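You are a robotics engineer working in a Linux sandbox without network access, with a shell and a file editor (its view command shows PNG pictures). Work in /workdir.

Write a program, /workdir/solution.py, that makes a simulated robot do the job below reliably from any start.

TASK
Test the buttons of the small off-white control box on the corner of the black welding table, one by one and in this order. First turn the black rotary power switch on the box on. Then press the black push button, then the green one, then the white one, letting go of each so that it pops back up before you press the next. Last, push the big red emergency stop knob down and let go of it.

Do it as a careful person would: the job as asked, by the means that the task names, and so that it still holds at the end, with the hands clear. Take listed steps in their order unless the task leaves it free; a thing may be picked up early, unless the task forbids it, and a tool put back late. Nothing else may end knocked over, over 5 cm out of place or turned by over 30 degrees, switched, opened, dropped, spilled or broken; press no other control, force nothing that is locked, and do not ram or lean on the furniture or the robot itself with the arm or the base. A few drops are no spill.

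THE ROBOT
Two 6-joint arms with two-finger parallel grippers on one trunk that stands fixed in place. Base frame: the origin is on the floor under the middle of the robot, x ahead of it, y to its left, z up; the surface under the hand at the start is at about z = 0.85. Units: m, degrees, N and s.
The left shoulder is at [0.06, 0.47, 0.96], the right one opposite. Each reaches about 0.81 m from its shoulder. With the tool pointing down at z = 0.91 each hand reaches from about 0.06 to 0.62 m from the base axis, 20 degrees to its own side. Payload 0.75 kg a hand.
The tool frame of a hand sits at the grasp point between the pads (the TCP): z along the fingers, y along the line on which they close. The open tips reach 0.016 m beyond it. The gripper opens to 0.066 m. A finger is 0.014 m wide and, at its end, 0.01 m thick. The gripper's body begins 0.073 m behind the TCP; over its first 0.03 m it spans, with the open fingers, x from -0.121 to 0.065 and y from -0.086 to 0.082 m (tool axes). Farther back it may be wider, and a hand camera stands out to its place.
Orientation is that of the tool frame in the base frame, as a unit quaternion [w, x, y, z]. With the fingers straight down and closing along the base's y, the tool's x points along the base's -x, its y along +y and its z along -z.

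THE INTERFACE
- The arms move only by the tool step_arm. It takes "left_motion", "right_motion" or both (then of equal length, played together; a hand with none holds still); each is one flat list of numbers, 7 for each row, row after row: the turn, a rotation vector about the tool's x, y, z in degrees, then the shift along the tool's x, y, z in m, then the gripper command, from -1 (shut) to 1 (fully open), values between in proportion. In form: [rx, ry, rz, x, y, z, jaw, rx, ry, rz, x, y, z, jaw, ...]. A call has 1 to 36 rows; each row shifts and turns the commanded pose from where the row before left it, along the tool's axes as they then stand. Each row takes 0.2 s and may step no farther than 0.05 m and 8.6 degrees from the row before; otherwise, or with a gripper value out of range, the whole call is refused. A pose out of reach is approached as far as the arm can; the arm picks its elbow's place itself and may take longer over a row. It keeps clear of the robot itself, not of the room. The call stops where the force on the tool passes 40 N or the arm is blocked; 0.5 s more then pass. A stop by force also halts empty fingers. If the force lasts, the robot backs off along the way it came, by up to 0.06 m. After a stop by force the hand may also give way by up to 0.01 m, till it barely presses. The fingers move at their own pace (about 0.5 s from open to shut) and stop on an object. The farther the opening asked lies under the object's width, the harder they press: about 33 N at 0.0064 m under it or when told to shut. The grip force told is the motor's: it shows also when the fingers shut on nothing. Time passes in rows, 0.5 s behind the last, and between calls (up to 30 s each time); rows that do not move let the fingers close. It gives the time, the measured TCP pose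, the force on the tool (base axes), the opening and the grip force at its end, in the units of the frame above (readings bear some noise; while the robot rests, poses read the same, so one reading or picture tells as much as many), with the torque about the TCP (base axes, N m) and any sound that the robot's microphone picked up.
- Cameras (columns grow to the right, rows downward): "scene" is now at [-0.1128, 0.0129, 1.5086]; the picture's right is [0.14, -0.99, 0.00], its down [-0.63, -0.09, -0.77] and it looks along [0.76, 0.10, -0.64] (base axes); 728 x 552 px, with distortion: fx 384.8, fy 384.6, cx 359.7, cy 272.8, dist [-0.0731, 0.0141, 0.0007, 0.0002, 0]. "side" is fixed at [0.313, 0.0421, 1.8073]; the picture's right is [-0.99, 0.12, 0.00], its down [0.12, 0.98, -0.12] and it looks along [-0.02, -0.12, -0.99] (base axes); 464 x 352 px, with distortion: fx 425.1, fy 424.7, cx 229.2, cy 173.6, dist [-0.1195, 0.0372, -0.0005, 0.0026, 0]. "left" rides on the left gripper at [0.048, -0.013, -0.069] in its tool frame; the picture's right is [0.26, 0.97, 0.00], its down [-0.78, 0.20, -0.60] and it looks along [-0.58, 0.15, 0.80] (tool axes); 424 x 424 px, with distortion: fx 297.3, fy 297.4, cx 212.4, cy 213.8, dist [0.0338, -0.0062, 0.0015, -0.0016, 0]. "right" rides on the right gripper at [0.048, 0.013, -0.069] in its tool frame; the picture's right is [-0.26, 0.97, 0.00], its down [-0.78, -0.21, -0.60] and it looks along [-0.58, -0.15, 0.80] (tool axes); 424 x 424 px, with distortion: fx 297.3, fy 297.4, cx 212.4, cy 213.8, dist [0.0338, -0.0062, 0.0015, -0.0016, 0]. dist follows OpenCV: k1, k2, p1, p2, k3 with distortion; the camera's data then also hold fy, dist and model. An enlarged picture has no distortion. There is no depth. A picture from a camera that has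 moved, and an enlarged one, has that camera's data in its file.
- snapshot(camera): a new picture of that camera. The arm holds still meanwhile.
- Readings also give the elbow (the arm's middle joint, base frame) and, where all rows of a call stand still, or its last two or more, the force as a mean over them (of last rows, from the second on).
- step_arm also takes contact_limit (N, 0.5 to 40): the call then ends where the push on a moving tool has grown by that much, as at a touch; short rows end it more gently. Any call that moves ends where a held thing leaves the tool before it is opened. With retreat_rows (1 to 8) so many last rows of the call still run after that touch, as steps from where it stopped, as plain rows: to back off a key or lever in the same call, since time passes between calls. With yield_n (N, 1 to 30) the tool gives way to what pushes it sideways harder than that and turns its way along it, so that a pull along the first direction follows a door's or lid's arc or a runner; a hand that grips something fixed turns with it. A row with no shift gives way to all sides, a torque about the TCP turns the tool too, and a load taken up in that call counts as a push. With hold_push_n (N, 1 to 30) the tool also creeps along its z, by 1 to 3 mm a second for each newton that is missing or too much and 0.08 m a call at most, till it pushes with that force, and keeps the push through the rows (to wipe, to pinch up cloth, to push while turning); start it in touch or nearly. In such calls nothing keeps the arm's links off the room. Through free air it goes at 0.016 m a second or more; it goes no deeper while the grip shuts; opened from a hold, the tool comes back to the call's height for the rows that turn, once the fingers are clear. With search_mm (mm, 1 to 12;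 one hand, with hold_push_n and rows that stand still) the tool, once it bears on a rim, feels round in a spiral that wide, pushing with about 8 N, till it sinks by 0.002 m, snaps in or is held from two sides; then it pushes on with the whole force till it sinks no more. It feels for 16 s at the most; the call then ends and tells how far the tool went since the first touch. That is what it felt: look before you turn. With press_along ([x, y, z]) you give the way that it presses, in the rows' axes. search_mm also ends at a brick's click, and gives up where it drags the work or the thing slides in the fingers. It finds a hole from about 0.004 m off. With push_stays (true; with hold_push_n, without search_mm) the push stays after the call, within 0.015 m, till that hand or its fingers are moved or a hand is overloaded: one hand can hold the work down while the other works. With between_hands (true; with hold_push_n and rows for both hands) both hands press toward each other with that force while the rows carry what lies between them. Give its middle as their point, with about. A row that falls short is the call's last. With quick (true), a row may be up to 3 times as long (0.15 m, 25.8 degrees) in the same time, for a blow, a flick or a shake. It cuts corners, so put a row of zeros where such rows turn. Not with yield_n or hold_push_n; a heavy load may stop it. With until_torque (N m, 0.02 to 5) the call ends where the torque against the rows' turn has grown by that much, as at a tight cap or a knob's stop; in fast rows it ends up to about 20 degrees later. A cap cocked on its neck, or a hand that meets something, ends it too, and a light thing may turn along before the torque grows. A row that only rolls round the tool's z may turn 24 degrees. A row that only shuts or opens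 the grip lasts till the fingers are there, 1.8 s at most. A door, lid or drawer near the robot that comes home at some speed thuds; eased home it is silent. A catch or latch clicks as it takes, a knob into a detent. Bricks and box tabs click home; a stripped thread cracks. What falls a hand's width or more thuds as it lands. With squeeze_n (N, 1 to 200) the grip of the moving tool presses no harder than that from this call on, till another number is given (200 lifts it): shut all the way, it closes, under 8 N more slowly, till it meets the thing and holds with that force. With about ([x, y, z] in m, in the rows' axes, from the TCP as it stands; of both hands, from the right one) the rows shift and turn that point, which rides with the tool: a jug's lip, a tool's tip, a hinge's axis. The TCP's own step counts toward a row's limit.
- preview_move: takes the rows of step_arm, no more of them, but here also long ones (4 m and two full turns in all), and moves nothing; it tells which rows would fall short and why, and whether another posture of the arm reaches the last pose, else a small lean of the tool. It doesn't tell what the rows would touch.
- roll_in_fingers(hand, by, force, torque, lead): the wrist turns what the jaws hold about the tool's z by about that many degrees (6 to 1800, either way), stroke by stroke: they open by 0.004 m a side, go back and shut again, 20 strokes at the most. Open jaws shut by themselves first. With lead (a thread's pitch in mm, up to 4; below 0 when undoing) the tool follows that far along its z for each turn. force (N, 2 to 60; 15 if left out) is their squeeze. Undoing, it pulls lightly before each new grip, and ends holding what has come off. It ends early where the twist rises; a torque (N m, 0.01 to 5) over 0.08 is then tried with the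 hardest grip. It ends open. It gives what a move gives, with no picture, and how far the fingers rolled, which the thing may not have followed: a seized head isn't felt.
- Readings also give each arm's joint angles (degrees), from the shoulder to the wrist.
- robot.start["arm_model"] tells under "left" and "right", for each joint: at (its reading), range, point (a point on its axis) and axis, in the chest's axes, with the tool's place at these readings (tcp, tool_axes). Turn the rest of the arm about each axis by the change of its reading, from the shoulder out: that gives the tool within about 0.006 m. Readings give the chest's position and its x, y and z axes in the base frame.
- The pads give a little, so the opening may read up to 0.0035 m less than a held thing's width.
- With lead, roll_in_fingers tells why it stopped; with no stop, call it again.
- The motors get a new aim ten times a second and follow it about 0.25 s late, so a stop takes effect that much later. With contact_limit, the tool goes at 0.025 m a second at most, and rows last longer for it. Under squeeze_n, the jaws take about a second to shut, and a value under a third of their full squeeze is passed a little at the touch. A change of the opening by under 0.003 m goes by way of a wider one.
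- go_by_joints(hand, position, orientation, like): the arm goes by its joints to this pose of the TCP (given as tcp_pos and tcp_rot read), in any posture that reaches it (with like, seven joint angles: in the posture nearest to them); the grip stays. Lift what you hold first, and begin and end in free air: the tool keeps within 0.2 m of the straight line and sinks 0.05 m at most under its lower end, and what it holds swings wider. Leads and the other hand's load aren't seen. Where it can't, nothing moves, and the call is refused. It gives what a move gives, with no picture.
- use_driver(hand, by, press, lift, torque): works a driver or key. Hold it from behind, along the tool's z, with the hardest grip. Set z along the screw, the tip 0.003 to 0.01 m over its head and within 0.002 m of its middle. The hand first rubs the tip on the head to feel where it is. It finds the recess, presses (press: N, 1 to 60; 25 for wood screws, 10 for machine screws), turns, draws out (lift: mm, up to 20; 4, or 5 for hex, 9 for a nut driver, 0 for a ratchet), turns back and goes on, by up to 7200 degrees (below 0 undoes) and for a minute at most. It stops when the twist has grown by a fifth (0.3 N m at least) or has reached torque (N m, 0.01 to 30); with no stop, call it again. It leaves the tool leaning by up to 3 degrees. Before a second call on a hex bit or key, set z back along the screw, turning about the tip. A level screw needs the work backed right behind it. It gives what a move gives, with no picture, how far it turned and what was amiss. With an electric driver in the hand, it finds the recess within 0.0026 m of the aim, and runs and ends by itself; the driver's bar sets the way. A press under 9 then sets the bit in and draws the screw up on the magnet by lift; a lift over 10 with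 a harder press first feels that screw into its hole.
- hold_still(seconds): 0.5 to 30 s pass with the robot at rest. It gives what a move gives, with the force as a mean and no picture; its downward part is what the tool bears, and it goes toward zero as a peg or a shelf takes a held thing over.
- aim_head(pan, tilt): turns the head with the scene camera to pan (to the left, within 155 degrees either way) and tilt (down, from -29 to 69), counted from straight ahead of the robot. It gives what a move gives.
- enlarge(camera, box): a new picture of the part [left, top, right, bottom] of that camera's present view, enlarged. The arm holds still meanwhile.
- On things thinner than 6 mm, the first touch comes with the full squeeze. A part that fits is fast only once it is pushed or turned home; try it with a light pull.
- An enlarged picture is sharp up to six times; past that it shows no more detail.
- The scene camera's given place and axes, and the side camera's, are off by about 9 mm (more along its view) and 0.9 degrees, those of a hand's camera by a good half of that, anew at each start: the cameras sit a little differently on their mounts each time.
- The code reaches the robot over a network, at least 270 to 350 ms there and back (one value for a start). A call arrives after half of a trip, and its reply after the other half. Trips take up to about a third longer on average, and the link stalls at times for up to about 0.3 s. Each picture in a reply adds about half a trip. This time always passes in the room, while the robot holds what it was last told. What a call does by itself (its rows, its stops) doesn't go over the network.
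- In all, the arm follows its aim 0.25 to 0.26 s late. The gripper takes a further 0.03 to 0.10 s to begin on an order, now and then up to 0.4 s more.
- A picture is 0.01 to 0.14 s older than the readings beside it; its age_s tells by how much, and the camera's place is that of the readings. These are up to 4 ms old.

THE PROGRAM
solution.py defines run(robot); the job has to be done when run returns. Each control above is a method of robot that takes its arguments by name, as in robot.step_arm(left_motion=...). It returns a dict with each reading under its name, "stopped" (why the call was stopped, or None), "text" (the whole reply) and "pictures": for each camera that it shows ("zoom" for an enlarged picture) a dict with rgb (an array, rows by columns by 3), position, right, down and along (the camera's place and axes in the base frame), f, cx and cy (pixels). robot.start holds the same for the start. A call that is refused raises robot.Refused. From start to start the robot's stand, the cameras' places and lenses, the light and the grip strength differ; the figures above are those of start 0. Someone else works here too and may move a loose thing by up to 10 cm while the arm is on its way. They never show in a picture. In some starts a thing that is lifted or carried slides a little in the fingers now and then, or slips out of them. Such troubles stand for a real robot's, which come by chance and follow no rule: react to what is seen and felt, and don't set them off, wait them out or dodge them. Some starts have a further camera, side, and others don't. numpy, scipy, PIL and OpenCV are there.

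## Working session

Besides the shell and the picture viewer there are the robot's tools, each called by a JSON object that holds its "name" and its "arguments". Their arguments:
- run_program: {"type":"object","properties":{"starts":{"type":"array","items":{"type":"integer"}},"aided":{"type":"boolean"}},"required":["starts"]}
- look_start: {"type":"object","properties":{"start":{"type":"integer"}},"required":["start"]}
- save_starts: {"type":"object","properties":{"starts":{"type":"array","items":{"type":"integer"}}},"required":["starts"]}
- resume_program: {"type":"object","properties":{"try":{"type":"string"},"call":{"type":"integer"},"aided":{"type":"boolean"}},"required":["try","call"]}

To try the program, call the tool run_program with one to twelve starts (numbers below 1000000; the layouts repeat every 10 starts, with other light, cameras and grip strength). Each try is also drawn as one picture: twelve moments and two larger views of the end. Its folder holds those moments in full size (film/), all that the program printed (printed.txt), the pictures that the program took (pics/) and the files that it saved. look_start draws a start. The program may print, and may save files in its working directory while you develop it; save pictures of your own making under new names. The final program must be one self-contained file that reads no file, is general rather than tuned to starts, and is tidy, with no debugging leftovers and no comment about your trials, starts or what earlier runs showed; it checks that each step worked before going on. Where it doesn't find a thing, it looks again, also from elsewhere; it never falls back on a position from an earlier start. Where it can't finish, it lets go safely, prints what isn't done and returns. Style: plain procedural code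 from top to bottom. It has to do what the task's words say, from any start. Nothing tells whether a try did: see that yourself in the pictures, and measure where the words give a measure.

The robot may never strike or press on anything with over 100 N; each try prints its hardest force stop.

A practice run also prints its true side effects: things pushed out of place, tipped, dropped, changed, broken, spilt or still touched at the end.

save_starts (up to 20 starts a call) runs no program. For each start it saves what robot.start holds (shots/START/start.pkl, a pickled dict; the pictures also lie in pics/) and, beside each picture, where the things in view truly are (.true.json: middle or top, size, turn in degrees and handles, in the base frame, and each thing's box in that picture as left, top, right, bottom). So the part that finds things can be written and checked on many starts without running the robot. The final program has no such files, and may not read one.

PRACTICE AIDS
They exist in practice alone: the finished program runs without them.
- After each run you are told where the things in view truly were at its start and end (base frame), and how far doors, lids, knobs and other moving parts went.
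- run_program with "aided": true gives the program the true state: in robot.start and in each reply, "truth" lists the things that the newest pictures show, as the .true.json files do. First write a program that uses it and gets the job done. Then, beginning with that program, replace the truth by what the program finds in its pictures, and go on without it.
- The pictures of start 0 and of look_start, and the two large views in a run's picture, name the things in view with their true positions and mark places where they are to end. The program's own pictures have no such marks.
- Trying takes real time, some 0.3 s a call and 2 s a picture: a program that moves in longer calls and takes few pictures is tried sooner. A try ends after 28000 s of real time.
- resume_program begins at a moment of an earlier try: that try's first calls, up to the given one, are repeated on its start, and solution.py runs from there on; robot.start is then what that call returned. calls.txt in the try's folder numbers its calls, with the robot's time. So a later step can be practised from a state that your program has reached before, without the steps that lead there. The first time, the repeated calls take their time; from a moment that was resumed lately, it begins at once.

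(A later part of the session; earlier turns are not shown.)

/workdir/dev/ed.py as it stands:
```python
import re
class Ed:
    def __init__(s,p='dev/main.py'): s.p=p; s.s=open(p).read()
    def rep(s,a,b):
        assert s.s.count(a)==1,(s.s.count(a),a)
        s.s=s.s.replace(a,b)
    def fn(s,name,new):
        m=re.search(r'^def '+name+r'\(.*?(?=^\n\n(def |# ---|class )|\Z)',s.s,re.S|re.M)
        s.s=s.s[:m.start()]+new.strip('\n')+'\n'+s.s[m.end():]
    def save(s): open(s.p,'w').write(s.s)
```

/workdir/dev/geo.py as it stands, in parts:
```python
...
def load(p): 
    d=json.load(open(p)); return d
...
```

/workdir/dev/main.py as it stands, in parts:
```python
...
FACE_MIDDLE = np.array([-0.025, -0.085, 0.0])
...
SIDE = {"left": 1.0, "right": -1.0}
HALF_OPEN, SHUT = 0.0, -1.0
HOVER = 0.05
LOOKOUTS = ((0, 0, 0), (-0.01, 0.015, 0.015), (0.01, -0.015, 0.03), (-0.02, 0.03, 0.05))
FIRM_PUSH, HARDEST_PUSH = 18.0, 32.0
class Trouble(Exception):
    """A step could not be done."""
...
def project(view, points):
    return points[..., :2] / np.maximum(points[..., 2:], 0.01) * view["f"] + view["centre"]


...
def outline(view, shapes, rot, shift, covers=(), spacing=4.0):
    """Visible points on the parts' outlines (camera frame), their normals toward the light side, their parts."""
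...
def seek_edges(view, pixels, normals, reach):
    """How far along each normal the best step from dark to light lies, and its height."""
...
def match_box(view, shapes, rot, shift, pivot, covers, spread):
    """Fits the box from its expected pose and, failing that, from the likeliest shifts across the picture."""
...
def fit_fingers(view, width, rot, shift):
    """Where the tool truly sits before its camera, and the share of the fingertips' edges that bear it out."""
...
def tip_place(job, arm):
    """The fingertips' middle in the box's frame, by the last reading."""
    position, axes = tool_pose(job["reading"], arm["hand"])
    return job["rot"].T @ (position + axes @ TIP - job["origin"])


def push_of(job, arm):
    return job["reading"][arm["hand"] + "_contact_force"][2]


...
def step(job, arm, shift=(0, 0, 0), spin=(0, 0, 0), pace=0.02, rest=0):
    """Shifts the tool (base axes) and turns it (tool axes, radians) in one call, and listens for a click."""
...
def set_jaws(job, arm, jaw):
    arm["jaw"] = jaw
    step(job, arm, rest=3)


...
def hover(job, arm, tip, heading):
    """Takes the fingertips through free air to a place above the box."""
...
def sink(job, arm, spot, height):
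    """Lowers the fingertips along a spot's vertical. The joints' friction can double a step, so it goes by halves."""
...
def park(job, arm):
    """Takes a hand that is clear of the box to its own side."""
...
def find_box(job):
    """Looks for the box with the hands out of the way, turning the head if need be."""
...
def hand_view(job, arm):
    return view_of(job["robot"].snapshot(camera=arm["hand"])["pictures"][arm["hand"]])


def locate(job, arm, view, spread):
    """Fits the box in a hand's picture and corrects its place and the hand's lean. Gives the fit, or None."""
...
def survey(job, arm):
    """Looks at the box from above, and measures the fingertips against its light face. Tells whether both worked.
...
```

```bash
cd /workdir && cat > dev/looks2.py <<'EOF'
import sys, pickle, cv2, numpy as np, glob
sys.path.insert(0,'dev')
import main as m
tiles=[]
for a in sys.argv[1:]:
    run,i=a.split(':'); i=int(i)
    e=[e for e in pickle.load(open(f'runs/{run}/log.pkl','rb')) if e['kind']=='match'][i]
    view,shapes,rot0,shift0,_,covers,_=e['args']; rot,shift,q=e['out']
    img=cv2.cvtColor(view['rgb'],cv2.COLOR_RGB2BGR); img=cv2.resize(img,None,fx=1.5,fy=1.5)
    p,n,names=m.outline(view,shapes,rot0,shift0,covers)
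    for (x,y) in m.project(view,p)*1.5: cv2.circle(img,(int(round(x)),int(round(y))),1,(255,128,0),-1)
    p,n,names=m.outline(view,shapes,rot,shift,covers); px=m.project(view,p)
    miss,rise=m.seek_edges(view,px,n,3)
    for (x,y),ok in zip(px*1.5,(abs(miss)<1.5)&(rise>10)): cv2.circle(img,(int(round(x)),int(round(y))),1,(0,255,0) if ok else (255,0,255),-1)
    cv2.putText(img,f'{a} q{q:.2f}',(5,625),0,0.7,(0,255,255),2); tiles.append(img)
while len(tiles)%3: tiles.append(tiles[0]*0)
cv2.imwrite('pics/a.png',np.vstack([np.hstack(tiles[i:i+3]) for i in range(0,len(tiles),3)]))
EOF
python dev/looks2.py 012_start1007:7 012_start1007:8 012_start1001:7 012_start1001:8 012_start1008:7 012_start1004:7; for k in 1001 1007 1008 1009 1006; do echo $k; grep look runs/012_start$k/trace.txt | cut -c1-140; done
```

```text
1001
  look l q 0.94 tip [-29.3  -9.3 116.2] origin [487.3 110.2 912.5] change [-3.6 -4.7  7.5] lean [ 0.1 -2.9 -3. ] 
  look l q 0.95 tip [-81.4 -15.9  75.9] origin [491.2 109.7 905.7] change [ 3.9 -0.5 -6.8] lean [-0.5 -2.7 -3.3] 
  look l q 0.76 tip [-60.8  -2.9  99.1] origin [491.2 108.9 905.7] change [ 0.  -0.8 -0. ] lean [-0.4 -2.7 -3.2] 
  look l q 0.87 tip [-2.6  0.6 68.2] origin [491.3 108.6 904.8] change [ 0.2 -0.3 -0.8] lean [ 0.1 -3.2 -3.2] 
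  look l q 0.99 tip [ 2.6  0.5 58.2] origin [490.6 109.  904.7] change [-0.8  0.4 -0.2] lean [-0.2 -2.7 -3.2] 
  look l q 0.87 tip [-54.9   6.   51.7] origin [490.8 109.  905.5] change [ 0.2 -0.1  0.8] lean [-0.3 -2.5 -3.4] 
  look l q 0.92 tip [-53.7 -41.8  72.9] origin [490.8 109.4 904.8] change [-0.   0.5 -0.7] lean [-0.3 -2.6 -3.2] 
  look l q 0.83 tip [-56.2 -92.4  59.8] origin [490.5 111.4 911.3] change [-0.3  2.   6.5] lean [-1.6 -5.2 -3.9] 
  look l q 0.85 tip [-54.6 -93.7  67.1] origin [490.9 111.5 911.1] change [ 0.4  0.1 -0.2] lean [-1.3 -5.3 -3.6] 
  look r q 0.98 tip [ -29.4 -150.   122. ] origin [490.1 106.  906.8] change [-0.9 -5.5 -4.3] lean [ 1.  -0.2  0.5] 
  look r q 0.94 tip [ -82.7 -154.6   87.7] origin [490.5 106.  908.3] change [0.4 0.  1.5] lean [1.2 0.2 0.7] 
  look r q 0.92 tip [ -60.8 -144.2   83.3] origin [491.2 104.  903.8] change [ 0.7 -2.  -4.5] lean [1.  0.3 0.6] 
  look r q 0.96 tip [   1.6 -171.5   87.6] origin [491.3 104.2 904.2] change [0.1 0.2 0.4] lean [ 1.  -0.5  0.5] 
1007
  look l q 0.94 tip [-27.4 -11.1 123.4] origin [493.1 103.8 904.7] change [-5.8 -1.9 -1.9] lean [-0.   1.4  1.4] 
  look l q 0.95 tip [-79.  -19.9  70.6] origin [492.7 105.4 904.9] change [-0.4  1.6  0.2] lean [-0.1  1.5  1.6] 
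  look l q 0.78 tip [-57.1  -3.   90.9] origin [489.7 104.1 905.6] change [-3.1 -1.2  0.7] lean [-0.1  1.4  1.5] 
  look l q 0.88 tip [ 0.9  4.2 72.5] origin [489.5 102.7 905.5] change [-0.2 -1.4 -0.1] lean [-0.1  1.4  1.5] 
  look l q 0.99 tip [-0.1 -1.8 76.1] origin [489.5 104.1 905.8] change [-0.   1.4  0.3] lean [0.  1.3 1.6] 
  look l q 0.85 tip [-53.2   5.7  43.6] origin [489.5 104.5 905.4] change [ 0.   0.4 -0.4] lean [-0.2  1.6  1.7] 
  look l q 0.78 tip [-52.4 -41.2  74. ] origin [488.5 103.7 906.9] change [-1.  -0.8  1.4] lean [-0.3  1.2  1.5] 
  look l q 0.83 tip [-50.7 -93.4  54.7] origin [484.5 105.8 919.1] change [-4.   2.1 12.3] lean [-2.7 -2.3 -0.2] 
  look l q 0.76 tip [-53.9 -95.3  57.4] origin [484.6 106.6 926.9] change [0.1 0.8 7.8] lean [-4.  -4.8 -1.3] 
  look l q 0.76 tip [-53.9 -97.   47.9] origin [484.  109.8 924.5] change [-0.5  3.2 -2.5] lean [-2.9 -4.5 -0.8] 
1008
  look l q 0.93 tip [-30.2 -39.1 110.4] origin [442.7 118.3 905.2] change [-1.2 24.3 14.1] lean [-0.6 -2.8  1.3] 
  look l q 0.92 tip [-79.8 -12.5  65.4] origin [441.3 114.2 908.4] change [-1.5 -4.1  3.2] lean [-0.7 -2.9  0.8] 
  look l q 0.76 tip [-58.2  -2.7  90.4] origin [441.  113.6 907.5] change [-0.3 -0.6 -0.9] lean [-0.5 -2.9  1. ] 
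  look l q 0.91 tip [ 0.4  0.4 74.2] origin [440.7 111.9 907.1] change [-0.3 -1.7 -0.4] lean [-0.3 -3.   1.1] 
  look l q 1.00 tip [-1.5 -0.3 66.5] origin [440.6 112.1 907.6] change [-0.1  0.3  0.5] lean [-0.  -2.9  1.1] 
  look l q 0.87 tip [-52.8   7.7  42.5] origin [440.9 112.7 907.9] change [0.3 0.6 0.2] lean [-0.5 -2.7  0.8] 
  look l q 0.79 tip [-54.1 -43.1  79.5] origin [440.4 114.  907.9] change [-0.4  1.2  0.1] lean [-0.7 -2.8  1.1] 
  look l q 0.94 tip [-53.  -90.3  64. ] origin [440. 113. 911.] change [-0.4 -0.9  3.1] lean [-2.3 -3.7  0.7] 
  look r q 0.98 tip [ -24.6 -160.5  127. ] origin [437.9 117.5 900.5] change [ -2.1   4.4 -10.5] lean [-0.4  1.5 -0.2] 
  look r q 0.98 tip [ -83.7 -147.1   59.2] origin [435.8 112.6 908.9] change [-2.1 -4.8  8.4] lean [-0.6  1.5 -0.4] 
  look r q 0.98 tip [ -59.5 -146.6  102.6] origin [436.8 112.  908.8] change [ 1.1 -0.7 -0. ] lean [-0.5  1.3 -0.3] 
  look r q 0.94 tip [  -0.5 -171.2   89.6] origin [435.6 110.4 908. ] change [-1.2 -1.6 -0.8] lean [-0.4  1.9 -0.4] 
1009
  look l q 0.93 tip [-22.2 -10.7 111.6] origin [437.1  61.1 909.9] change [-10.4  -2.1  12.1] lean [-0.8  1.6  1.4] 
  look l q 0.94 tip [-84.2 -10.1  72.7] origin [440.5  53.  904. ] change [ 3.5 -8.  -5.8] lean [-0.8  1.6  1.6] 
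  look l q 0.79 tip [-59.2  -2.3 103.6] origin [440.4  52.5 903.5] change [-0.1 -0.5 -0.6] lean [-0.8  1.7  1.4] 
  look l q 0.86 tip [-0.2  2.2 65.4] origin [440.7  51.  903.6] change [ 0.2 -1.6  0.2] lean [-1.   1.4  1.5] 
  look l q 0.98 tip [ 2.  -2.9 58.2] origin [438.8  52.  903.7] change [-1.9  1.1  0.1] lean [-0.6  1.4  1.7] 
  look l q 0.83 tip [-54.9   7.8  49.3] origin [440.5  52.6 903.5] change [ 1.7  0.6 -0.2] lean [-0.9  2.   1.7] 
  look l q 0.91 tip [-52.6 -41.2  67. ] origin [438.9  52.  903.7] change [-1.5 -0.6  0.2] lean [-0.7  1.9  1.4] 
  look r q 0.99 tip [ -31.4 -155.7  116.5] origin [437.8  50.8 907.6] change [-1.2 -1.2  3.9] lean [ 0.1 -4.6 -0.2] 
  look r q 0.99 tip [ -79.8 -153.8   68.4] origin [437.4  50.3 908.4] change [-0.3 -0.4  0.9] lean [ 0.  -4.9  0.4] 
  look r q 0.99 tip [ -61.2 -145.3  101. ] origin [438.6  50.2 908.2] change [ 1.1 -0.1 -0.2] lean [ 0.1 -5.  -0.1] 
  look r q 0.99 tip [-54.6 -93.7  58.6] origin [440.8  49.  907.4] change [ 2.2 -1.2 -0.8] lean [-0.  -4.6 -0.2] 
  look r q 0.94 tip [   2.3 -170.6   68.7] origin [437.   49.2 908.5] change [-3.8  0.2  1.1] lean [-0.8 -4.4 -0.2] 
1006
  look l q 0.82 tip [-45.2  -6.3 147.9] origin [441.3  53.7 892.6] change [ 10.6  -6.5 -25.6] lean [-2.2 -0.4  3.7] 
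  look l q 0.96 tip [-80.1 -21.2  76.7] origin [442.   58.2 903.6] change [ 0.7  4.5 11. ] lean [-2.  -0.3  3.8] 
  look l q 0.76 tip [-58.4  -3.2  80.7] origin [442.2  57.5 904.8] change [ 0.3 -0.7  1.3] lean [-2.2 -0.8  3.7] 
  look l q 0.89 tip [-0.3  0.1 66.2] origin [441.3  56.4 902.9] change [-1.  -1.2 -1.9] lean [-2.1 -0.4  3.9] 
  look l q 0.96 tip [ 1.9 -1.1 56.6] origin [439.8  56.9 902.8] change [-1.4  0.6 -0.1] lean [-2.5  0.1  3.9] 
  look l q 0.90 tip [-56.    6.7  53.4] origin [441.8  57.7 903.5] change [2.  0.8 0.6] lean [-2.1 -0.4  3.8] 
  look l q 0.81 tip [-55.4 -41.5  68.2] origin [441.   57.4 903.3] change [-0.8 -0.3 -0.2] lean [-2.3 -0.2  3.7] 
  look r q 0.99 tip [ -27.6 -159.5  121.6] origin [437.6  57.5 900.9] change [-3.4  0.1 -2.4] lean [-0.6 -2.  -0.4] 
  look r q 0.99 tip [ -80.1 -148.4   63.6] origin [435.8  54.7 907.2] change [-1.8 -2.8  6.3] lean [-0.6 -2.   0. ] 
  look r q 0.99 tip [ -60.1 -147.3   99.6] origin [436.5  54.6 907. ] change [ 0.6 -0.2 -0.1] lean [-0.5 -2.3 -0.2] 
  look r q 0.99 tip [-53.3 -95.2  59.4] origin [437.6  53.5 906. ] change [ 1.2 -1.1 -1.1] lean [-0.7 -1.9 -0.4] 
  look r q 0.94 tip [   4.9 -170.5   72.5] origin [435.4  53.3 906.7] change [-2.2 -0.2  0.7] lean [-1.  -1.8 -0.3] 
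```

View /workdir/pics/a.png

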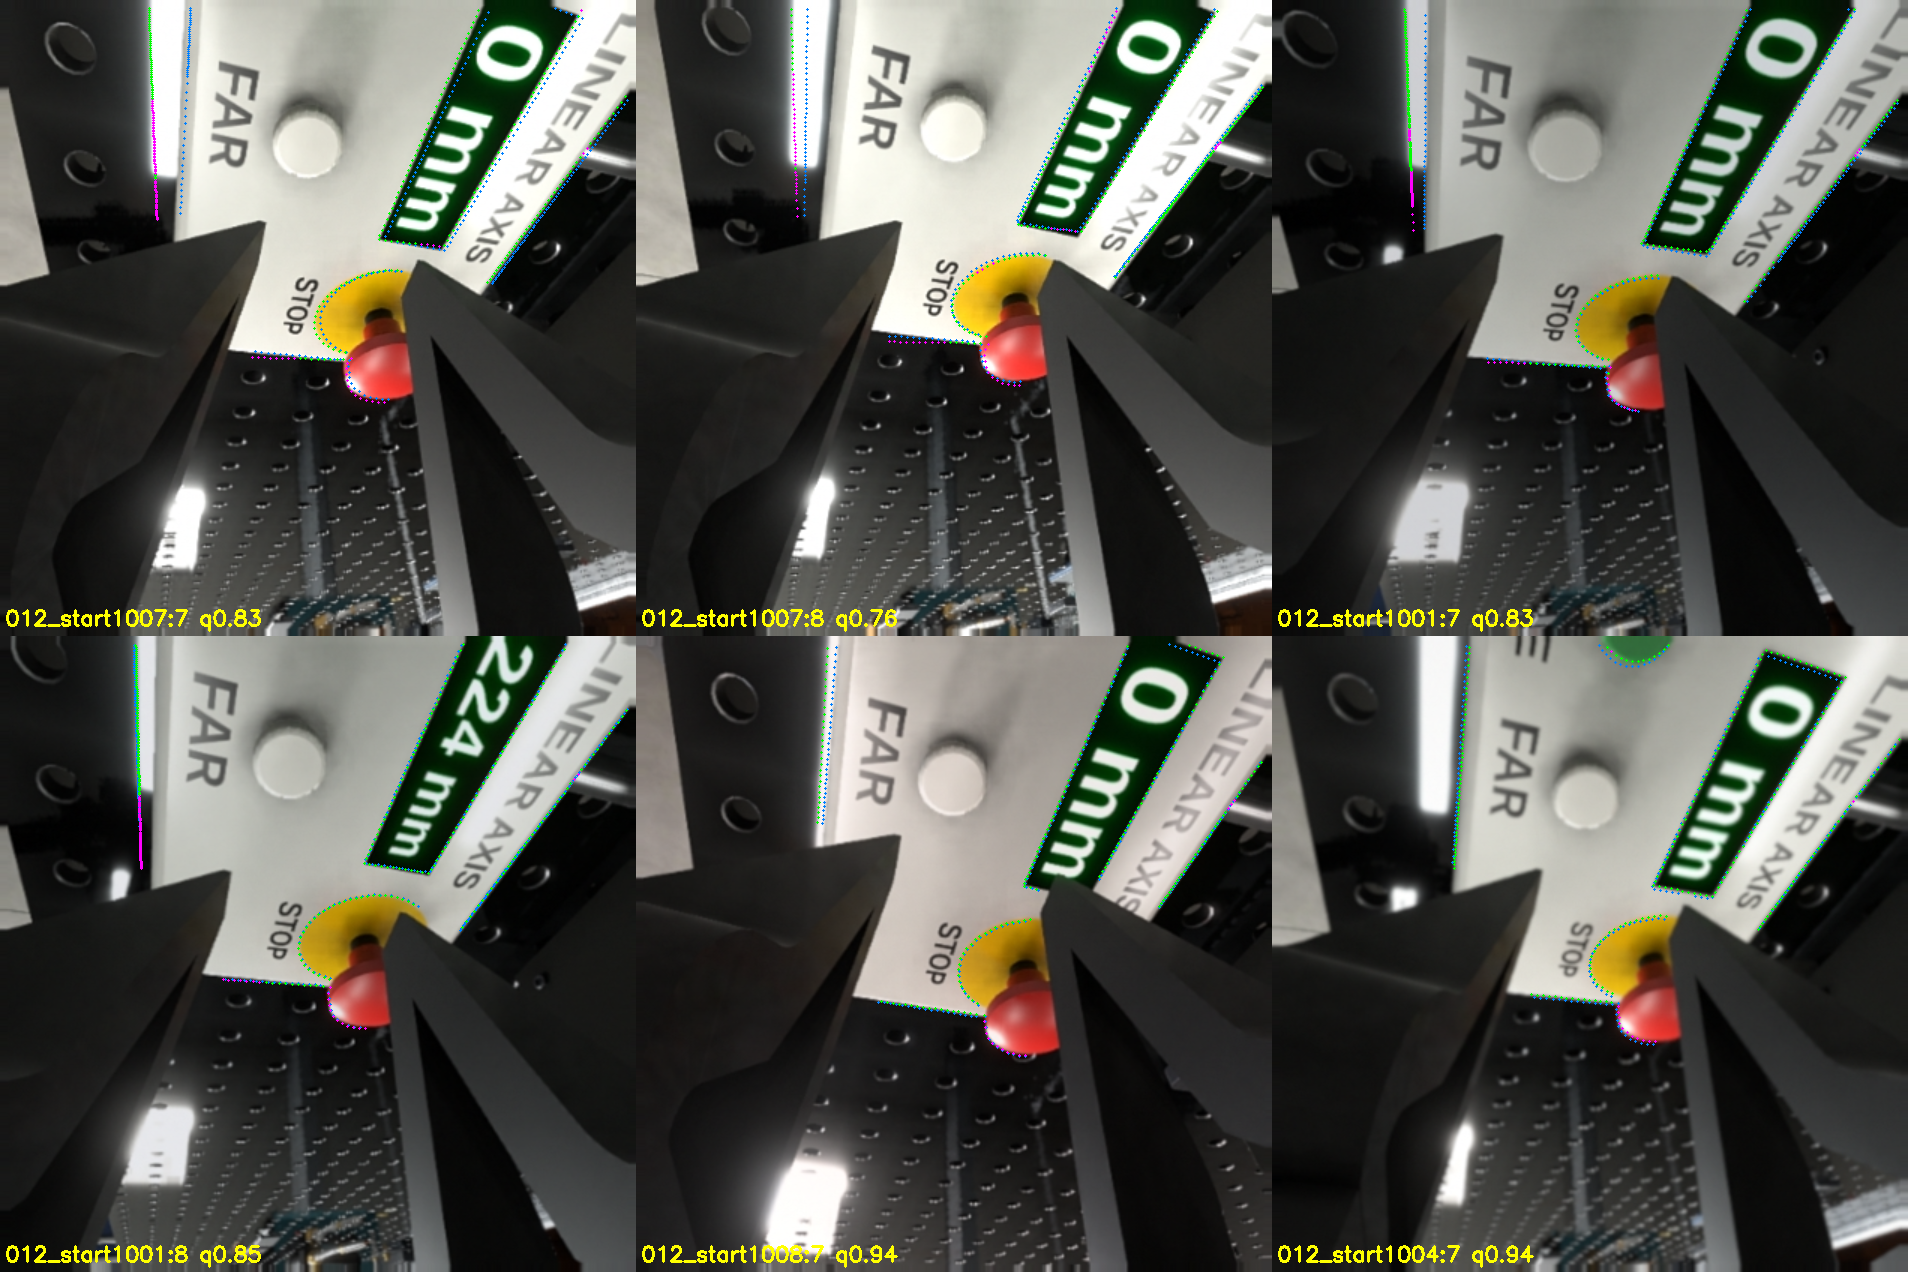

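```bash
cd /workdir && cat > dev/consist.py <<'EOF'
import sys, pickle, glob, re, numpy as np
sys.path.insert(0,'dev')
import main as m
from scipy.spatial.transform import Rotation as R
np.set_printoptions(precision=1,suppress=True,linewidth=200)
def samples(runs):
    out=[]
    for run in sum((sorted(glob.glob(f'runs/{a}*')) for a in runs),[]):
        L=pickle.load(open(f'{run}/log.pkl','rb')); groups=[]
        for e in L:
            if e['kind']=='fingers':
                if not groups or not np.allclose(groups[-1]['mount'],e['args'][3]): groups.append(dict(run=run[5:],rot=e['args'][2],mount=e['args'][3],looks=[]))
                groups[-1]['last']=e
            else: groups[-1]['looks'].append(e)
        for g in groups:
            g['true']=m.fit_fingers(*g['last']['args'])[0]; out.append(g)
    return out
def estimate(g,view,rot,shift):
    axes=view['axes']@g['rot']; read=view['position']+view['axes']@g['mount']+axes@m.TIP
    tip=rot.T@(g['true']+g['rot']@m.TIP-shift)
    return tip, read-tip, R.from_matrix(rot.T@g['rot']@axes.T).as_rotvec(degrees=True)
if __name__=='__main__':
    G=samples(['007','008','012'])
    for name,drop in (('as is',()),('no case',('case',)),('no case/knob',('case','knob'))):
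        rows={}
        for g in G:
            hand='l' if (g['rot'].T@-g['mount'])[1]<0 else 'r'
            E=[]
            for i,e in enumerate(g['looks']):
                view,shapes,rot,shift,pivot,covers,spread=e['args']
                r,s,q=m.match_box(view,{k:v for k,v in shapes.items() if k not in drop},rot,shift,pivot,covers,spread)
                E.append((q,*estimate(g,view,r,s)))
            o=np.median([e[2] for e in E],0); l=np.median([e[3] for e in E],0)
            for i,(q,tip,oo,ll) in enumerate(E):
                key=f'{hand}{i}' if i<3 else hand+' '+min({'switch':(0,0),'knob':m.KNOB,**m.BUTTONS}.items(),key=lambda kv:np.hypot(*(tip[:2]-kv[1])))[0]
                rows.setdefault(key,[]).append(np.r_[q,1000*(oo-o),ll-l])
        print(name)
        for k,v in rows.items():
            v=np.array(v); print('  %-9s n%2d qmin %.2f'%(k,len(v),v[:,0].min()),'mean',v[:,1:].mean(0),'max',abs(v[:,1:]).max(0))
EOF
python dev/consist.py
```

```text
as is
  l0        n17 qmin 0.82 mean [ 0.2  0.  -0.5  0.  -0.1  0. ] max [1.1 0.7 1.7 0.7 0.6 0.3]
  l1        n17 qmin 0.86 mean [ 0.1  0.1  0.2  0.  -0.  -0. ] max [0.6 0.5 0.8 0.2 0.3 0.2]
  l2        n17 qmin 0.76 mean [ 0.2 -0.   0.3  0.  -0.1 -0. ] max [0.7 0.5 2.  0.3 0.6 0.2]
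  l switch  n34 qmin 0.86 mean [-0.1  0.2 -0.2  0.1 -0.1  0.1] max [2.1 1.6 1.9 0.5 1.2 0.2]
  l black   n17 qmin 0.80 mean [-0.2 -0.1  0.   0.   0.1 -0.1] max [0.8 1.2 0.7 0.2 0.3 0.5]
  l green   n17 qmin 0.78 mean [-0.1 -0.1  0.3 -0.1  0.1 -0. ] max [0.6 0.7 1.2 0.3 0.3 0.2]
  r0        n16 qmin 0.94 mean [ 0.1  0.1 -0.6 -0.1 -0.1 -0. ] max [0.5 0.4 1.8 0.4 0.4 0.4]
  r1        n16 qmin 0.93 mean [-0.1 -0.   0.1  0.1  0.1  0. ] max [0.4 0.7 0.6 0.6 0.4 0.6]
  r2        n16 qmin 0.92 mean [ 0.2  0.1  0.1  0.1 -0.1  0. ] max [0.9 0.5 0.5 0.2 0.4 0.1]
  r white   n 7 qmin 0.99 mean [ 0.6 -0.3 -0.6 -0.1  0.1 -0. ] max [1.9 0.9 0.9 0.2 0.2 0.1]
  r knob    n15 qmin 0.94 mean [-0.3 -0.2  0.1 -0.1  0.1 -0. ] max [1.  0.7 0.7 0.8 0.5 0.1]
  l white   n13 qmin 0.76 mean [-0.5  1.5  5.1 -0.9 -1.5 -0.6] max [ 2.6  5.4 21.   3.9  6.1  2.8]
no case
  l0        n17 qmin 0.85 mean [ 0.5  0.  -0.3 -0.  -0.2 -0. ] max [1.  0.6 1.6 0.8 0.4 0.3]
  l1        n17 qmin 0.88 mean [ 0.4  0.2 -0.2  0.2 -0.1 -0. ] max [0.9 0.7 0.9 0.5 0.6 0.2]
  l2        n17 qmin 0.88 mean [ 0.2 -0.  -0.2  0.1 -0.  -0. ] max [0.8 0.5 0.8 0.3 0.3 0.2]
  l switch  n34 qmin 0.81 mean [-0.2  0.2 -0.1 -0.   0.   0.1] max [2.8 1.6 1.9 0.6 0.7 0.2]
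  l black   n17 qmin 0.79 mean [-0.3 -0.1  0.1  0.   0.  -0.1] max [0.9 1.2 0.7 0.2 0.3 0.6]
  l green   n17 qmin 0.86 mean [-0.2 -0.1  0.2 -0.1  0.2 -0.1] max [0.8 0.5 0.7 0.3 0.5 0.3]
  r0        n16 qmin 0.95 mean [ 0.3  0.2 -0.   0.1 -0.2  0. ] max [1.3 0.7 0.9 0.6 0.6 0.4]
  r1        n16 qmin 0.91 mean [-0.7  0.  -0.5 -0.   0.5  0.1] max [2.1 0.7 1.3 0.5 1.  0.7]
  r2        n16 qmin 0.90 mean [-0.1  0.3  0.1  0.1  0.1  0.1] max [0.5 0.8 0.4 0.6 0.4 0.2]
  r white   n 7 qmin 0.99 mean [ 0.1 -0.6 -1.2 -0.3  0.5 -0.1] max [0.8 1.5 1.8 0.7 0.7 0.1]
  r knob    n15 qmin 0.92 mean [ 0.3 -0.4  0.2 -0.1 -0.3 -0. ] max [1.  0.9 0.6 0.8 0.7 0.1]
  l white   n13 qmin 0.00 mean [-0.2  0.5  2.6 -0.7 -0.8 -0.4] max [ 1.6  2.4 17.   3.3  6.3  2.3]
no case/knob
  l0        n17 qmin 0.88 mean [ 0.5 -0.  -0.3 -0.  -0.2 -0. ] max [1.  0.5 1.6 0.7 0.5 0.3]
  l1        n17 qmin 0.93 mean [ 0.4  0.2 -0.2  0.2 -0.  -0. ] max [0.9 0.6 0.8 0.5 0.6 0.2]
  l2        n17 qmin 0.93 mean [ 0.2 -0.  -0.1  0.1 -0.1 -0. ] max [0.7 0.4 0.8 0.3 0.3 0.2]
  l switch  n34 qmin 0.86 mean [-0.2  0.2 -0.1 -0.   0.   0.1] max [2.8 1.7 1.8 0.6 0.7 0.2]
  l black   n17 qmin 0.91 mean [-0.3 -0.   0.1  0.   0.  -0.1] max [1.  1.1 0.7 0.2 0.3 0.6]
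  l green   n17 qmin 0.90 mean [-0.3 -0.1  0.2 -0.1  0.2 -0.1] max [0.8 0.6 0.6 0.3 0.5 0.3]
  r0        n16 qmin 0.00 mean [-0.4  0.4  0.1  0.2  0.1  0. ] max [4.1 0.8 2.3 0.6 1.8 0.4]
  r1        n16 qmin 0.79 mean [-0.4 -0.1 -0.4 -0.1  0.4  0.1] max [1.7 0.5 1.6 0.7 1.  0.6]
  r2        n16 qmin 0.00 mean [-0.1  0.2 -0.1  0.   0.   0.1] max [0.4 0.6 0.6 0.4 0.3 0.2]
  r white   n 7 qmin 0.99 mean [ 0.8 -0.7 -1.  -0.3  0.1 -0.1] max [1.6 1.5 1.6 0.7 0.4 0.2]
  r knob    n15 qmin 0.00 mean [ 0.2 -0.5  0.5 -0.1 -0.3 -0. ] max [0.9 1.2 0.9 0.7 0.6 0.1]
  l white   n13 qmin 0.00 mean [-0.2  0.5  2.6 -0.7 -0.8 -0.4] max [ 1.6  2.2 16.5  3.2  6.1  2.2]
```

```bash
cd /workdir && cp dev/main.py dev/main_v4.py && python - <<'EOF'
import sys; sys.path.insert(0,'dev')
from ed import Ed
e=Ed()
e.fn('take_arm','''
def get_bearings(job, arm):
    """Surveys the box with a hand's camera; if that fails, searches for the box anew and surveys it again."""
    if not survey(job, arm):
        find_box(job)
        if not survey(job, arm):
            raise Trouble("the hand's camera does not make out the box and the fingertips")


def take_arm(job, spot):
    """Gives the arm nearest to a spot of the box, ready above the box, with the other one parked."""
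    place = job["origin"] + job["rot"] @ np.r_[spot, 0.0]
    arm, other = sorted(job["arms"], key=lambda arm: np.linalg.norm(arm["shoulder"] - place))
    if arm is not job["arm"]:
        park(job, other)
        job["arm"] = arm
        get_bearings(job, arm)
    return arm
''')
e.fn('look_from_above','''
def look_from_above(job, arm, spot, height, heading, skip=0):
    """Hovers over a spot, or beside it if the view is poor. Gives the view and the box's pose in it."""
    arm["jaw"] = HALF_OPEN
    for attempt in range(2):
        if attempt:
            get_bearings(job, arm)
        for dx, dy, dz in LOOKOUTS[skip:]:
            hover(job, arm, (spot[0] + dx, spot[1] + dy * SIDE[arm["hand"]], height + dz), heading)
            view = hand_view(job, arm)
            pose = locate(job, arm, view, (2.0, 0.005 + 0.3 * dz))
            if pose:
                return (view, *pose)
    raise Trouble("the hand's camera does not make out the control")
''')
e.fn('push_down','''
def push_down(job, arm, spot, bottom):
    """Pushes on a control till it clicks or stands firm at its bottom height. Tells whether it got there."""
    for _ in range(24):
        step(job, arm, (0, 0, -0.005))
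        x, y, above = tip_place(job, arm) - np.r_[spot, bottom]
        if np.hypot(x, y) > 0.01 or above < -0.015:
            return False
        if job["clicked"] and above < 0.008:
            step(job, arm, (0, 0, -0.007))
            return True
        if push_of(job, arm) > FIRM_PUSH and above < 0.003:
            return above > -0.003
        if push_of(job, arm) > HARDEST_PUSH:
            return False
    return False
''')
e.fn('press','''
def press(job, spot, top, travel):
    """Presses a control all the way down with the shut fingertips, and lifts them off it."""
    arm = take_arm(job, spot)
    side = SIDE[arm["hand"]]
    # The camera looks away from its arm's side, so it has enough of the box in view only from that side.
    lookout = (spot[0], side * max(side * spot[1], side * FACE_MIDDLE[1] + 0.05))
    for attempt in range(3):
        if attempt:
            get_bearings(job, arm)
        look_from_above(job, arm, lookout, top + HOVER, arm["heading"])
        arm["jaw"] = SHUT
        hover(job, arm, (*spot, top + HOVER), arm["heading"])
        set_jaws(job, arm, SHUT)
        job["clicked"] = False
        pressed = sink(job, arm, spot, top + 0.012) and push_down(job, arm, spot, top - travel)
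        rise(job, arm, top + HOVER)
        if pressed:
            return
    raise Trouble("it does not go down")
''')
e.rep('''        arm["jaw"] = SHUT
        hover(job, arm, (*spot''','''        hover(job, arm, (*spot''')
e.save()
EOF
cat dev/main.py dev/hooks.py > solution.py; python -c "import solution"; cat runs/01[2]*/trace.txt runs/008*/trace.txt | grep step | sed 's/.*elb [0-9.]* //' | sed 's/\[.*//' | cut -c1-60 | sort | uniq -c
```

```text
   1044   
     73  click 
      1 STOP stopped in row 1 (left hand): the force on the tool pas
```

{"name": "run_program", "arguments": {"starts": [1007,1001,1010,1011,1012,1013,1014,1015,1016,1017]}}

```text
start 1007: the program ran to its end; ended at 118 s after 88 calls; force stops 0; side effects: none; picture: runs/013_start1007/film.png
truly, at the start (base frame, m): axis power switch middle [0.49, 0.105, 0.915], turned to 0.0 degrees (shut 0.0, open 90.0); axis near button middle [0.435, 0.112, 0.91], slid to -0.0 (shut 0.0, open 0.004); axis home button middle [0.435, 0.062, 0.91], slid to -0.0 (shut 0.0, open 0.004); axis far button middle [0.435, 0.012, 0.91], slid to -0.0 (shut 0.0, open 0.004); emergency stop knob middle [0.49, -0.066, 0.932], slid to 0.0 (shut 0.0, open 0.007)
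truly, at the end (base frame, m): axis power switch middle [0.49, 0.105, 0.915], turned to 90.0 degrees (shut 0.0, open 90.0); axis near button middle [0.435, 0.112, 0.91], slid to -0.0 (shut 0.0, open 0.004); axis home button middle [0.435, 0.062, 0.91], slid to -0.0 (shut 0.0, open 0.004); axis far button middle [0.435, 0.012, 0.91], slid to -0.0 (shut 0.0, open 0.004); emergency stop knob middle [0.49, -0.066, 0.925], slid to 0.007 (shut 0.0, open 0.007)
truly, parts that move: axis power switch turns from 0 (shut) to 90 (open) degrees: 0 at the start, 0 to 90 on the way, 90 at the end; axis near button slides from 0 (shut) to 4 (open) mm: -0 at the start, -0 to 4 on the way, -0 at the end; axis home button slides from 0 (shut) to 4 (open) mm: -0 at the start, -0 to 4 on the way, -0 at the end; axis far button slides from 0 (shut) to 4 (open) mm: -0 at the start, -0 to 4 on the way, -0 at the end; emergency stop knob slides from 0 (shut) to 7 (open) mm: 0 at the start, 0 to 7 on the way, 7 at the end; axis carriage slides from 0 (shut) to 1300 (open) mm: -194.4 at the start, -194.4 to -184.6 on the way, -184.6 at the end
done: power switch
done: black button
done: green button
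done: white button
done: emergency stop

start 1001: the program ran to its end; ended at 117 s after 86 calls; force stops 0; side effects: none; picture: runs/013_start1001/film.png
truly, at the start (base frame, m): axis power switch middle [0.49, 0.105, 0.915], turned to 0.0 degrees (shut 0.0, open 90.0); axis near button middle [0.435, 0.112, 0.91], slid to -0.0 (shut 0.0, open 0.004); axis home button middle [0.435, 0.062, 0.91], slid to -0.0 (shut 0.0, open 0.004); axis far button middle [0.435, 0.012, 0.91], slid to -0.0 (shut 0.0, open 0.004); emergency stop knob middle [0.49, -0.067, 0.932], slid to 0.0 (shut 0.0, open 0.007)
truly, at the end (base frame, m): axis power switch middle [0.49, 0.105, 0.915], turned to 90.0 degrees (shut 0.0, open 90.0); axis near button middle [0.435, 0.112, 0.91], slid to -0.0 (shut 0.0, open 0.004); axis home button middle [0.435, 0.062, 0.91], slid to -0.0 (shut 0.0, open 0.004); axis far button middle [0.435, 0.012, 0.91], slid to -0.0 (shut 0.0, open 0.004); emergency stop knob middle [0.49, -0.067, 0.925], slid to 0.007 (shut 0.0, open 0.007)
truly, parts that move: axis power switch turns from 0 (shut) to 90 (open) degrees: 0 at the start, 0 to 90 on the way, 90 at the end; axis near button slides from 0 (shut) to 4 (open) mm: -0 at the start, -0 to 4 on the way, -0 at the end; axis home button slides from 0 (shut) to 4 (open) mm: -0 at the start, -0 to 4 on the way, -0 at the end; axis far button slides from 0 (shut) to 4 (open) mm: -0 at the start, -0 to 4 on the way, -0 at the end; emergency stop knob slides from 0 (shut) to 7 (open) mm: 0 at the start, 0 to 7 on the way, 7 at the end; axis carriage slides from 0 (shut) to 1300 (open) mm: -194.4 at the start, -194.4 to -167.8 on the way, -167.8 at the end
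done: power switch
done: black button
done: green button
done: white button
done: emergency stop

start 1010: the program ran to its end; ended at 118 s after 90 calls; force stops 0; side effects: none; picture: runs/013_start1010/film.png
truly, at the start (base frame, m): axis power switch middle [0.44, 0.055, 0.915], turned to 0.0 degrees (shut 0.0, open 90.0); axis near button middle [0.385, 0.062, 0.91], slid to -0.0 (shut 0.0, open 0.004); axis home button middle [0.385, 0.012, 0.91], slid to -0.0 (shut 0.0, open 0.004); axis far button middle [0.385, -0.038, 0.91], slid to -0.0 (shut 0.0, open 0.004); emergency stop knob middle [0.44, -0.117, 0.932], slid to 0.0 (shut 0.0, open 0.007)
truly, at the end (base frame, m): axis power switch middle [0.44, 0.055, 0.915], turned to 90.0 degrees (shut 0.0, open 90.0); axis near button middle [0.385, 0.062, 0.91], slid to -0.0 (shut 0.0, open 0.004); axis home button middle [0.385, 0.012, 0.91], slid to -0.0 (shut 0.0, open 0.004); axis far button middle [0.385, -0.038, 0.91], slid to -0.0 (shut 0.0, open 0.004); emergency stop knob middle [0.44, -0.117, 0.925], slid to 0.007 (shut 0.0, open 0.007)
truly, parts that move: axis power switch turns from 0 (shut) to 90 (open) degrees: 0 at the start, 0 to 90 on the way, 90 at the end; axis near button slides from 0 (shut) to 4 (open) mm: -0 at the start, -0 to 4 on the way, -0 at the end; axis home button slides from 0 (shut) to 4 (open) mm: -0 at the start, -0 to 4 on the way, -0 at the end; axis far button slides from 0 (shut) to 4 (open) mm: -0 at the start, -0 to 4 on the way, -0 at the end; emergency stop knob slides from 0 (shut) to 7 (open) mm: 0 at the start, 0 to 7 on the way, 7 at the end; axis carriage slides from 0 (shut) to 1300 (open) mm: -194.4 at the start,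 -194.4 to -160.4 on the way, -160.4 at the end
done: power switch
done: black button
done: green button
done: white button
done: emergency stop

start 1011: the program ran to its end; ended at 133 s after 92 calls; force stops 0; side effects: none; picture: runs/013_start1011/film.png
truly, at the start (base frame, m): axis power switch middle [0.49, 0.105, 0.915], turned to 0.0 degrees (shut 0.0, open 90.0); axis near button middle [0.435, 0.112, 0.91], slid to -0.0 (shut 0.0, open 0.004); axis home button middle [0.435, 0.062, 0.91], slid to -0.0 (shut 0.0, open 0.004); axis far button middle [0.435, 0.012, 0.91], slid to -0.0 (shut 0.0, open 0.004); emergency stop knob middle [0.49, -0.067, 0.932], slid to 0.0 (shut 0.0, open 0.007)
truly, at the end (base frame, m): axis power switch middle [0.49, 0.105, 0.915], turned to 90.0 degrees (shut 0.0, open 90.0); axis near button middle [0.435, 0.112, 0.91], slid to -0.0 (shut 0.0, open 0.004); axis home button middle [0.435, 0.062, 0.91], slid to -0.0 (shut 0.0, open 0.004); axis far button middle [0.435, 0.012, 0.91], slid to -0.0 (shut 0.0, open 0.004); emergency stop knob middle [0.49, -0.067, 0.925], slid to 0.007 (shut 0.0, open 0.007)
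truly, parts that move: axis power switch turns from 0 (shut) to 90 (open) degrees: 0 at the start, 0 to 90 on the way, 90 at the end; axis near button slides from 0 (shut) to 4 (open) mm: -0 at the start, -0 to 4 on the way, -0 at the end; axis home button slides from 0 (shut) to 4 (open) mm: -0 at the start, -0 to 4 on the way, -0 at the end; axis far button slides from 0 (shut) to 4 (open) mm: -0 at the start, -0 to 4 on the way, -0 at the end; emergency stop knob slides from 0 (shut) to 7 (open) mm: 0 at the start, 0 to 7 on the way, 7 at the end; axis carriage slides from 0 (shut) to 1300 (open) mm: -195.2 at the start, -195.2 to -169.4 on the way, -169.4 at the end
done: power switch
done: black button
done: green button
done: white button
done: emergency stop

start 1012: the program ran to its end; ended at 122 s after 95 calls; force stops 0; side effects: none; picture: runs/013_start1012/film.png
truly, at the start (base frame, m): axis power switch middle [0.44, 0.105, 0.915], turned to 0.0 degrees (shut 0.0, open 90.0); axis near button middle [0.385, 0.112, 0.91], slid to -0.0 (shut 0.0, open 0.004); axis home button middle [0.385, 0.062, 0.91], slid to -0.0 (shut 0.0, open 0.004); axis far button middle [0.385, 0.012, 0.91], slid to -0.0 (shut 0.0, open 0.004); emergency stop knob middle [0.44, -0.066, 0.932], slid to 0.0 (shut 0.0, open 0.007)
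truly, at the end (base frame, m): axis power switch middle [0.44, 0.105, 0.915], turned to 90.0 degrees (shut 0.0, open 90.0); axis near button middle [0.385, 0.112, 0.91], slid to -0.0 (shut 0.0, open 0.004); axis home button middle [0.385, 0.062, 0.91], slid to -0.0 (shut 0.0, open 0.004); axis far button middle [0.385, 0.012, 0.91], slid to -0.0 (shut 0.0, open 0.004); emergency stop knob middle [0.44, -0.066, 0.925], slid to 0.007 (shut 0.0, open 0.007)
truly, parts that move: axis power switch turns from 0 (shut) to 90 (open) degrees: 0 at the start, 0 to 90 on the way, 90 at the end; axis near button slides from 0 (shut) to 4 (open) mm: -0 at the start, -0 to 4 on the way, -0 at the end; axis home button slides from 0 (shut) to 4 (open) mm: -0 at the start, -0 to 4 on the way, -0 at the end; axis far button slides from 0 (shut) to 4 (open) mm: -0 at the start, -0 to 4 on the way, -0 at the end; emergency stop knob slides from 0 (shut) to 7 (open) mm: 0 at the start, 0 to 7 on the way, 7 at the end; axis carriage slides from 0 (shut) to 1300 (open) mm: -194.4 at the start, -194.4 to -171 on the way, -171 at the end
done: power switch
done: black button
done: green button
done: white button
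done: emergency stop

start 1013: the program ran to its end; ended at 115 s after 89 calls; force stops 0; side effects: none; picture: runs/013_start1013/film.png
truly, at the start (base frame, m): axis power switch middle [0.44, 0.055, 0.915], turned to 0.0 degrees (shut 0.0, open 90.0); axis near button middle [0.385, 0.062, 0.91], slid to -0.0 (shut 0.0, open 0.004); axis home button middle [0.385, 0.012, 0.91], slid to -0.0 (shut 0.0, open 0.004); axis far button middle [0.385, -0.038, 0.91], slid to -0.0 (shut 0.0, open 0.004); emergency stop knob middle [0.44, -0.116, 0.932], slid to 0.0 (shut 0.0, open 0.007)
truly, at the end (base frame, m): axis power switch middle [0.44, 0.055, 0.915], turned to 90.0 degrees (shut 0.0, open 90.0); axis near button middle [0.385, 0.062, 0.91], slid to -0.0 (shut 0.0, open 0.004); axis home button middle [0.385, 0.012, 0.91], slid to -0.0 (shut 0.0, open 0.004); axis far button middle [0.385, -0.038, 0.91], slid to -0.0 (shut 0.0, open 0.004); emergency stop knob middle [0.44, -0.116, 0.925], slid to 0.007 (shut 0.0, open 0.007)
truly, parts that move: axis power switch turns from 0 (shut) to 90 (open) degrees: 0 at the start, 0 to 90 on the way, 90 at the end; axis near button slides from 0 (shut) to 4 (open) mm: -0 at the start, -0 to 4 on the way, -0 at the end; axis home button slides from 0 (shut) to 4 (open) mm: -0 at the start, -0 to 4 on the way, -0 at the end; axis far button slides from 0 (shut) to 4 (open) mm: -0 at the start, -0 to 4 on the way, -0 at the end; emergency stop knob slides from 0 (shut) to 7 (open) mm: 0 at the start, 0 to 7 on the way, 7 at the end; axis carriage slides from 0 (shut) to 1300 (open) mm: -194.4 at the start, -194.4 to -183.4 on the way, -183.4 at the end
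done: power switch
done: black button
done: green button
done: white button
done: emergency stop

start 1014: the program ran to its end; ended at 131 s after 91 calls; force stops 0; side effects: none; picture: runs/013_start1014/film.png
truly, at the start (base frame, m): axis power switch middle [0.49, 0.105, 0.915], turned to 0.0 degrees (shut 0.0, open 90.0); axis near button middle [0.435, 0.112, 0.91], slid to -0.0 (shut 0.0, open 0.004); axis home button middle [0.435, 0.062, 0.91], slid to -0.0 (shut 0.0, open 0.004); axis far button middle [0.435, 0.012, 0.91], slid to -0.0 (shut 0.0, open 0.004); emergency stop knob middle [0.49, -0.067, 0.932], slid to 0.0 (shut 0.0, open 0.007)
truly, at the end (base frame, m): axis power switch middle [0.49, 0.105, 0.915], turned to 90.0 degrees (shut 0.0, open 90.0); axis near button middle [0.435, 0.112, 0.91], slid to -0.0 (shut 0.0, open 0.004); axis home button middle [0.435, 0.062, 0.91], slid to -0.0 (shut 0.0, open 0.004); axis far button middle [0.435, 0.012, 0.91], slid to -0.0 (shut 0.0, open 0.004); emergency stop knob middle [0.49, -0.067, 0.925], slid to 0.007 (shut 0.0, open 0.007)
truly, parts that move: axis power switch turns from 0 (shut) to 90 (open) degrees: 0 at the start, 0 to 90 on the way, 90 at the end; axis near button slides from 0 (shut) to 4 (open) mm: -0 at the start, -0 to 4 on the way, -0 at the end; axis home button slides from 0 (shut) to 4 (open) mm: -0 at the start, -0 to 4 on the way, -0 at the end; axis far button slides from 0 (shut) to 4 (open) mm: -0 at the start, -0 to 4 on the way, -0 at the end; emergency stop knob slides from 0 (shut) to 7 (open) mm: 0 at the start, 0 to 7 on the way, 7 at the end; axis carriage slides from 0 (shut) to 1300 (open) mm: -161 at the start, -194.4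 to -156.6 on the way, -156.6 at the end
done: power switch
done: black button
done: green button
done: white button
done: emergency stop

start 1015: the program ran to its end; ended at 126 s after 96 calls; force stops 0; side effects: none; picture: runs/013_start1015/film.png
truly, at the start (base frame, m): axis power switch middle [0.44, 0.105, 0.915], turned to 0.0 degrees (shut 0.0, open 90.0); axis near button middle [0.385, 0.112, 0.91], slid to -0.0 (shut 0.0, open 0.004); axis home button middle [0.385, 0.062, 0.91], slid to -0.0 (shut 0.0, open 0.004); axis far button middle [0.385, 0.012, 0.91], slid to -0.0 (shut 0.0, open 0.004); emergency stop knob middle [0.44, -0.066, 0.932], slid to 0.0 (shut 0.0, open 0.007)
truly, at the end (base frame, m): axis power switch middle [0.44, 0.105, 0.915], turned to 90.0 degrees (shut 0.0, open 90.0); axis near button middle [0.385, 0.112, 0.91], slid to -0.0 (shut 0.0, open 0.004); axis home button middle [0.385, 0.062, 0.91], slid to -0.0 (shut 0.0, open 0.004); axis far button middle [0.385, 0.012, 0.91], slid to -0.0 (shut 0.0, open 0.004); emergency stop knob middle [0.44, -0.066, 0.925], slid to 0.007 (shut 0.0, open 0.007)
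truly, parts that move: axis power switch turns from 0 (shut) to 90 (open) degrees: 0 at the start, 0 to 90 on the way, 90 at the end; axis near button slides from 0 (shut) to 4 (open) mm: -0 at the start, -0 to 4 on the way, -0 at the end; axis home button slides from 0 (shut) to 4 (open) mm: -0 at the start, -0 to 4 on the way, -0 at the end; axis far button slides from 0 (shut) to 4 (open) mm: -0 at the start, -0 to 4 on the way, -0 at the end; emergency stop knob slides from 0 (shut) to 7 (open) mm: 0 at the start, 0 to 7 on the way, 7 at the end; axis carriage slides from 0 (shut) to 1300 (open) mm: -174 at the start, -194.4 to -151.6 on the way, -151.6 at the end
done: power switch
done: black button
done: green button
done: white button
done: emergency stop

start 1016: the program ran to its end; ended at 118 s after 88 calls; force stops 0; side effects: none; picture: runs/013_start1016/film.png
truly, at the start (base frame, m): axis power switch middle [0.44, 0.055, 0.915], turned to 0.0 degrees (shut 0.0, open 90.0); axis near button middle [0.385, 0.062, 0.91], slid to -0.0 (shut 0.0, open 0.004); axis home button middle [0.385, 0.012, 0.91], slid to -0.0 (shut 0.0, open 0.004); axis far button middle [0.385, -0.038, 0.91], slid to -0.0 (shut 0.0, open 0.004); emergency stop knob middle [0.44, -0.117, 0.932], slid to 0.0 (shut 0.0, open 0.007)
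truly, at the end (base frame, m): axis power switch middle [0.44, 0.055, 0.915], turned to 89.8 degrees (shut 0.0, open 90.0); axis near button middle [0.385, 0.062, 0.91], slid to -0.0 (shut 0.0, open 0.004); axis home button middle [0.385, 0.012, 0.91], slid to -0.0 (shut 0.0, open 0.004); axis far button middle [0.385, -0.038, 0.91], slid to -0.0 (shut 0.0, open 0.004); emergency stop knob middle [0.44, -0.117, 0.925], slid to 0.007 (shut 0.0, open 0.007)
truly, parts that move: axis power switch turns from 0 (shut) to 90 (open) degrees: 0 at the start, 0 to 89.8 on the way, 89.8 at the end; axis near button slides from 0 (shut) to 4 (open) mm: -0 at the start, -0 to 4 on the way, -0 at the end; axis home button slides from 0 (shut) to 4 (open) mm: -0 at the start, -0 to 4 on the way, -0 at the end; axis far button slides from 0 (shut) to 4 (open) mm: -0 at the start, -0 to 4 on the way, -0 at the end; emergency stop knob slides from 0 (shut) to 7 (open) mm: 0 at the start, 0 to 7 on the way, 7 at the end; axis carriage slides from 0 (shut) to 1300 (open) mm: -194.4 at the start, -194.4 to -169.2 on the way, -169.2 at the end
done: power switch
done: black button
done: green button
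done: white button
done: emergency stop

start 1017: the program ran to its end; ended at 118 s after 86 calls; force stops 0; side effects: none; picture: runs/013_start1017/film.png
truly, at the start (base frame, m): axis power switch middle [0.49, 0.105, 0.915], turned to 0.0 degrees (shut 0.0, open 90.0); axis near button middle [0.435, 0.112, 0.91], slid to -0.0 (shut 0.0, open 0.004); axis home button middle [0.435, 0.062, 0.91], slid to -0.0 (shut 0.0, open 0.004); axis far button middle [0.435, 0.012, 0.91], slid to -0.0 (shut 0.0, open 0.004); emergency stop knob middle [0.49, -0.066, 0.932], slid to 0.0 (shut 0.0, open 0.007)
truly, at the end (base frame, m): axis power switch middle [0.49, 0.105, 0.915], turned to 90.0 degrees (shut 0.0, open 90.0); axis near button middle [0.435, 0.112, 0.91], slid to -0.0 (shut 0.0, open 0.004); axis home button middle [0.435, 0.062, 0.91], slid to -0.0 (shut 0.0, open 0.004); axis far button middle [0.435, 0.012, 0.91], slid to -0.0 (shut 0.0, open 0.004); emergency stop knob middle [0.49, -0.066, 0.925], slid to 0.007 (shut 0.0, open 0.007)
truly, parts that move: axis power switch turns from 0 (shut) to 90 (open) degrees: 0 at the start, 0 to 90 on the way, 90 at the end; axis near button slides from 0 (shut) to 4 (open) mm: -0 at the start, -0 to 4 on the way, -0 at the end; axis home button slides from 0 (shut) to 4 (open) mm: -0 at the start, -0 to 4 on the way, -0 at the end; axis far button slides from 0 (shut) to 4 (open) mm: -0 at the start, -0 to 4 on the way, -0 at the end; emergency stop knob slides from 0 (shut) to 7 (open) mm: 0 at the start, 0 to 7 on the way, 7 at the end; axis carriage slides from 0 (shut) to 1300 (open) mm: -194.4 at the start, -194.4 to -172.4 on the way, -172.4 at the end
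done: power switch
done: black button
done: green button
done: white button
done: emergency stop
```

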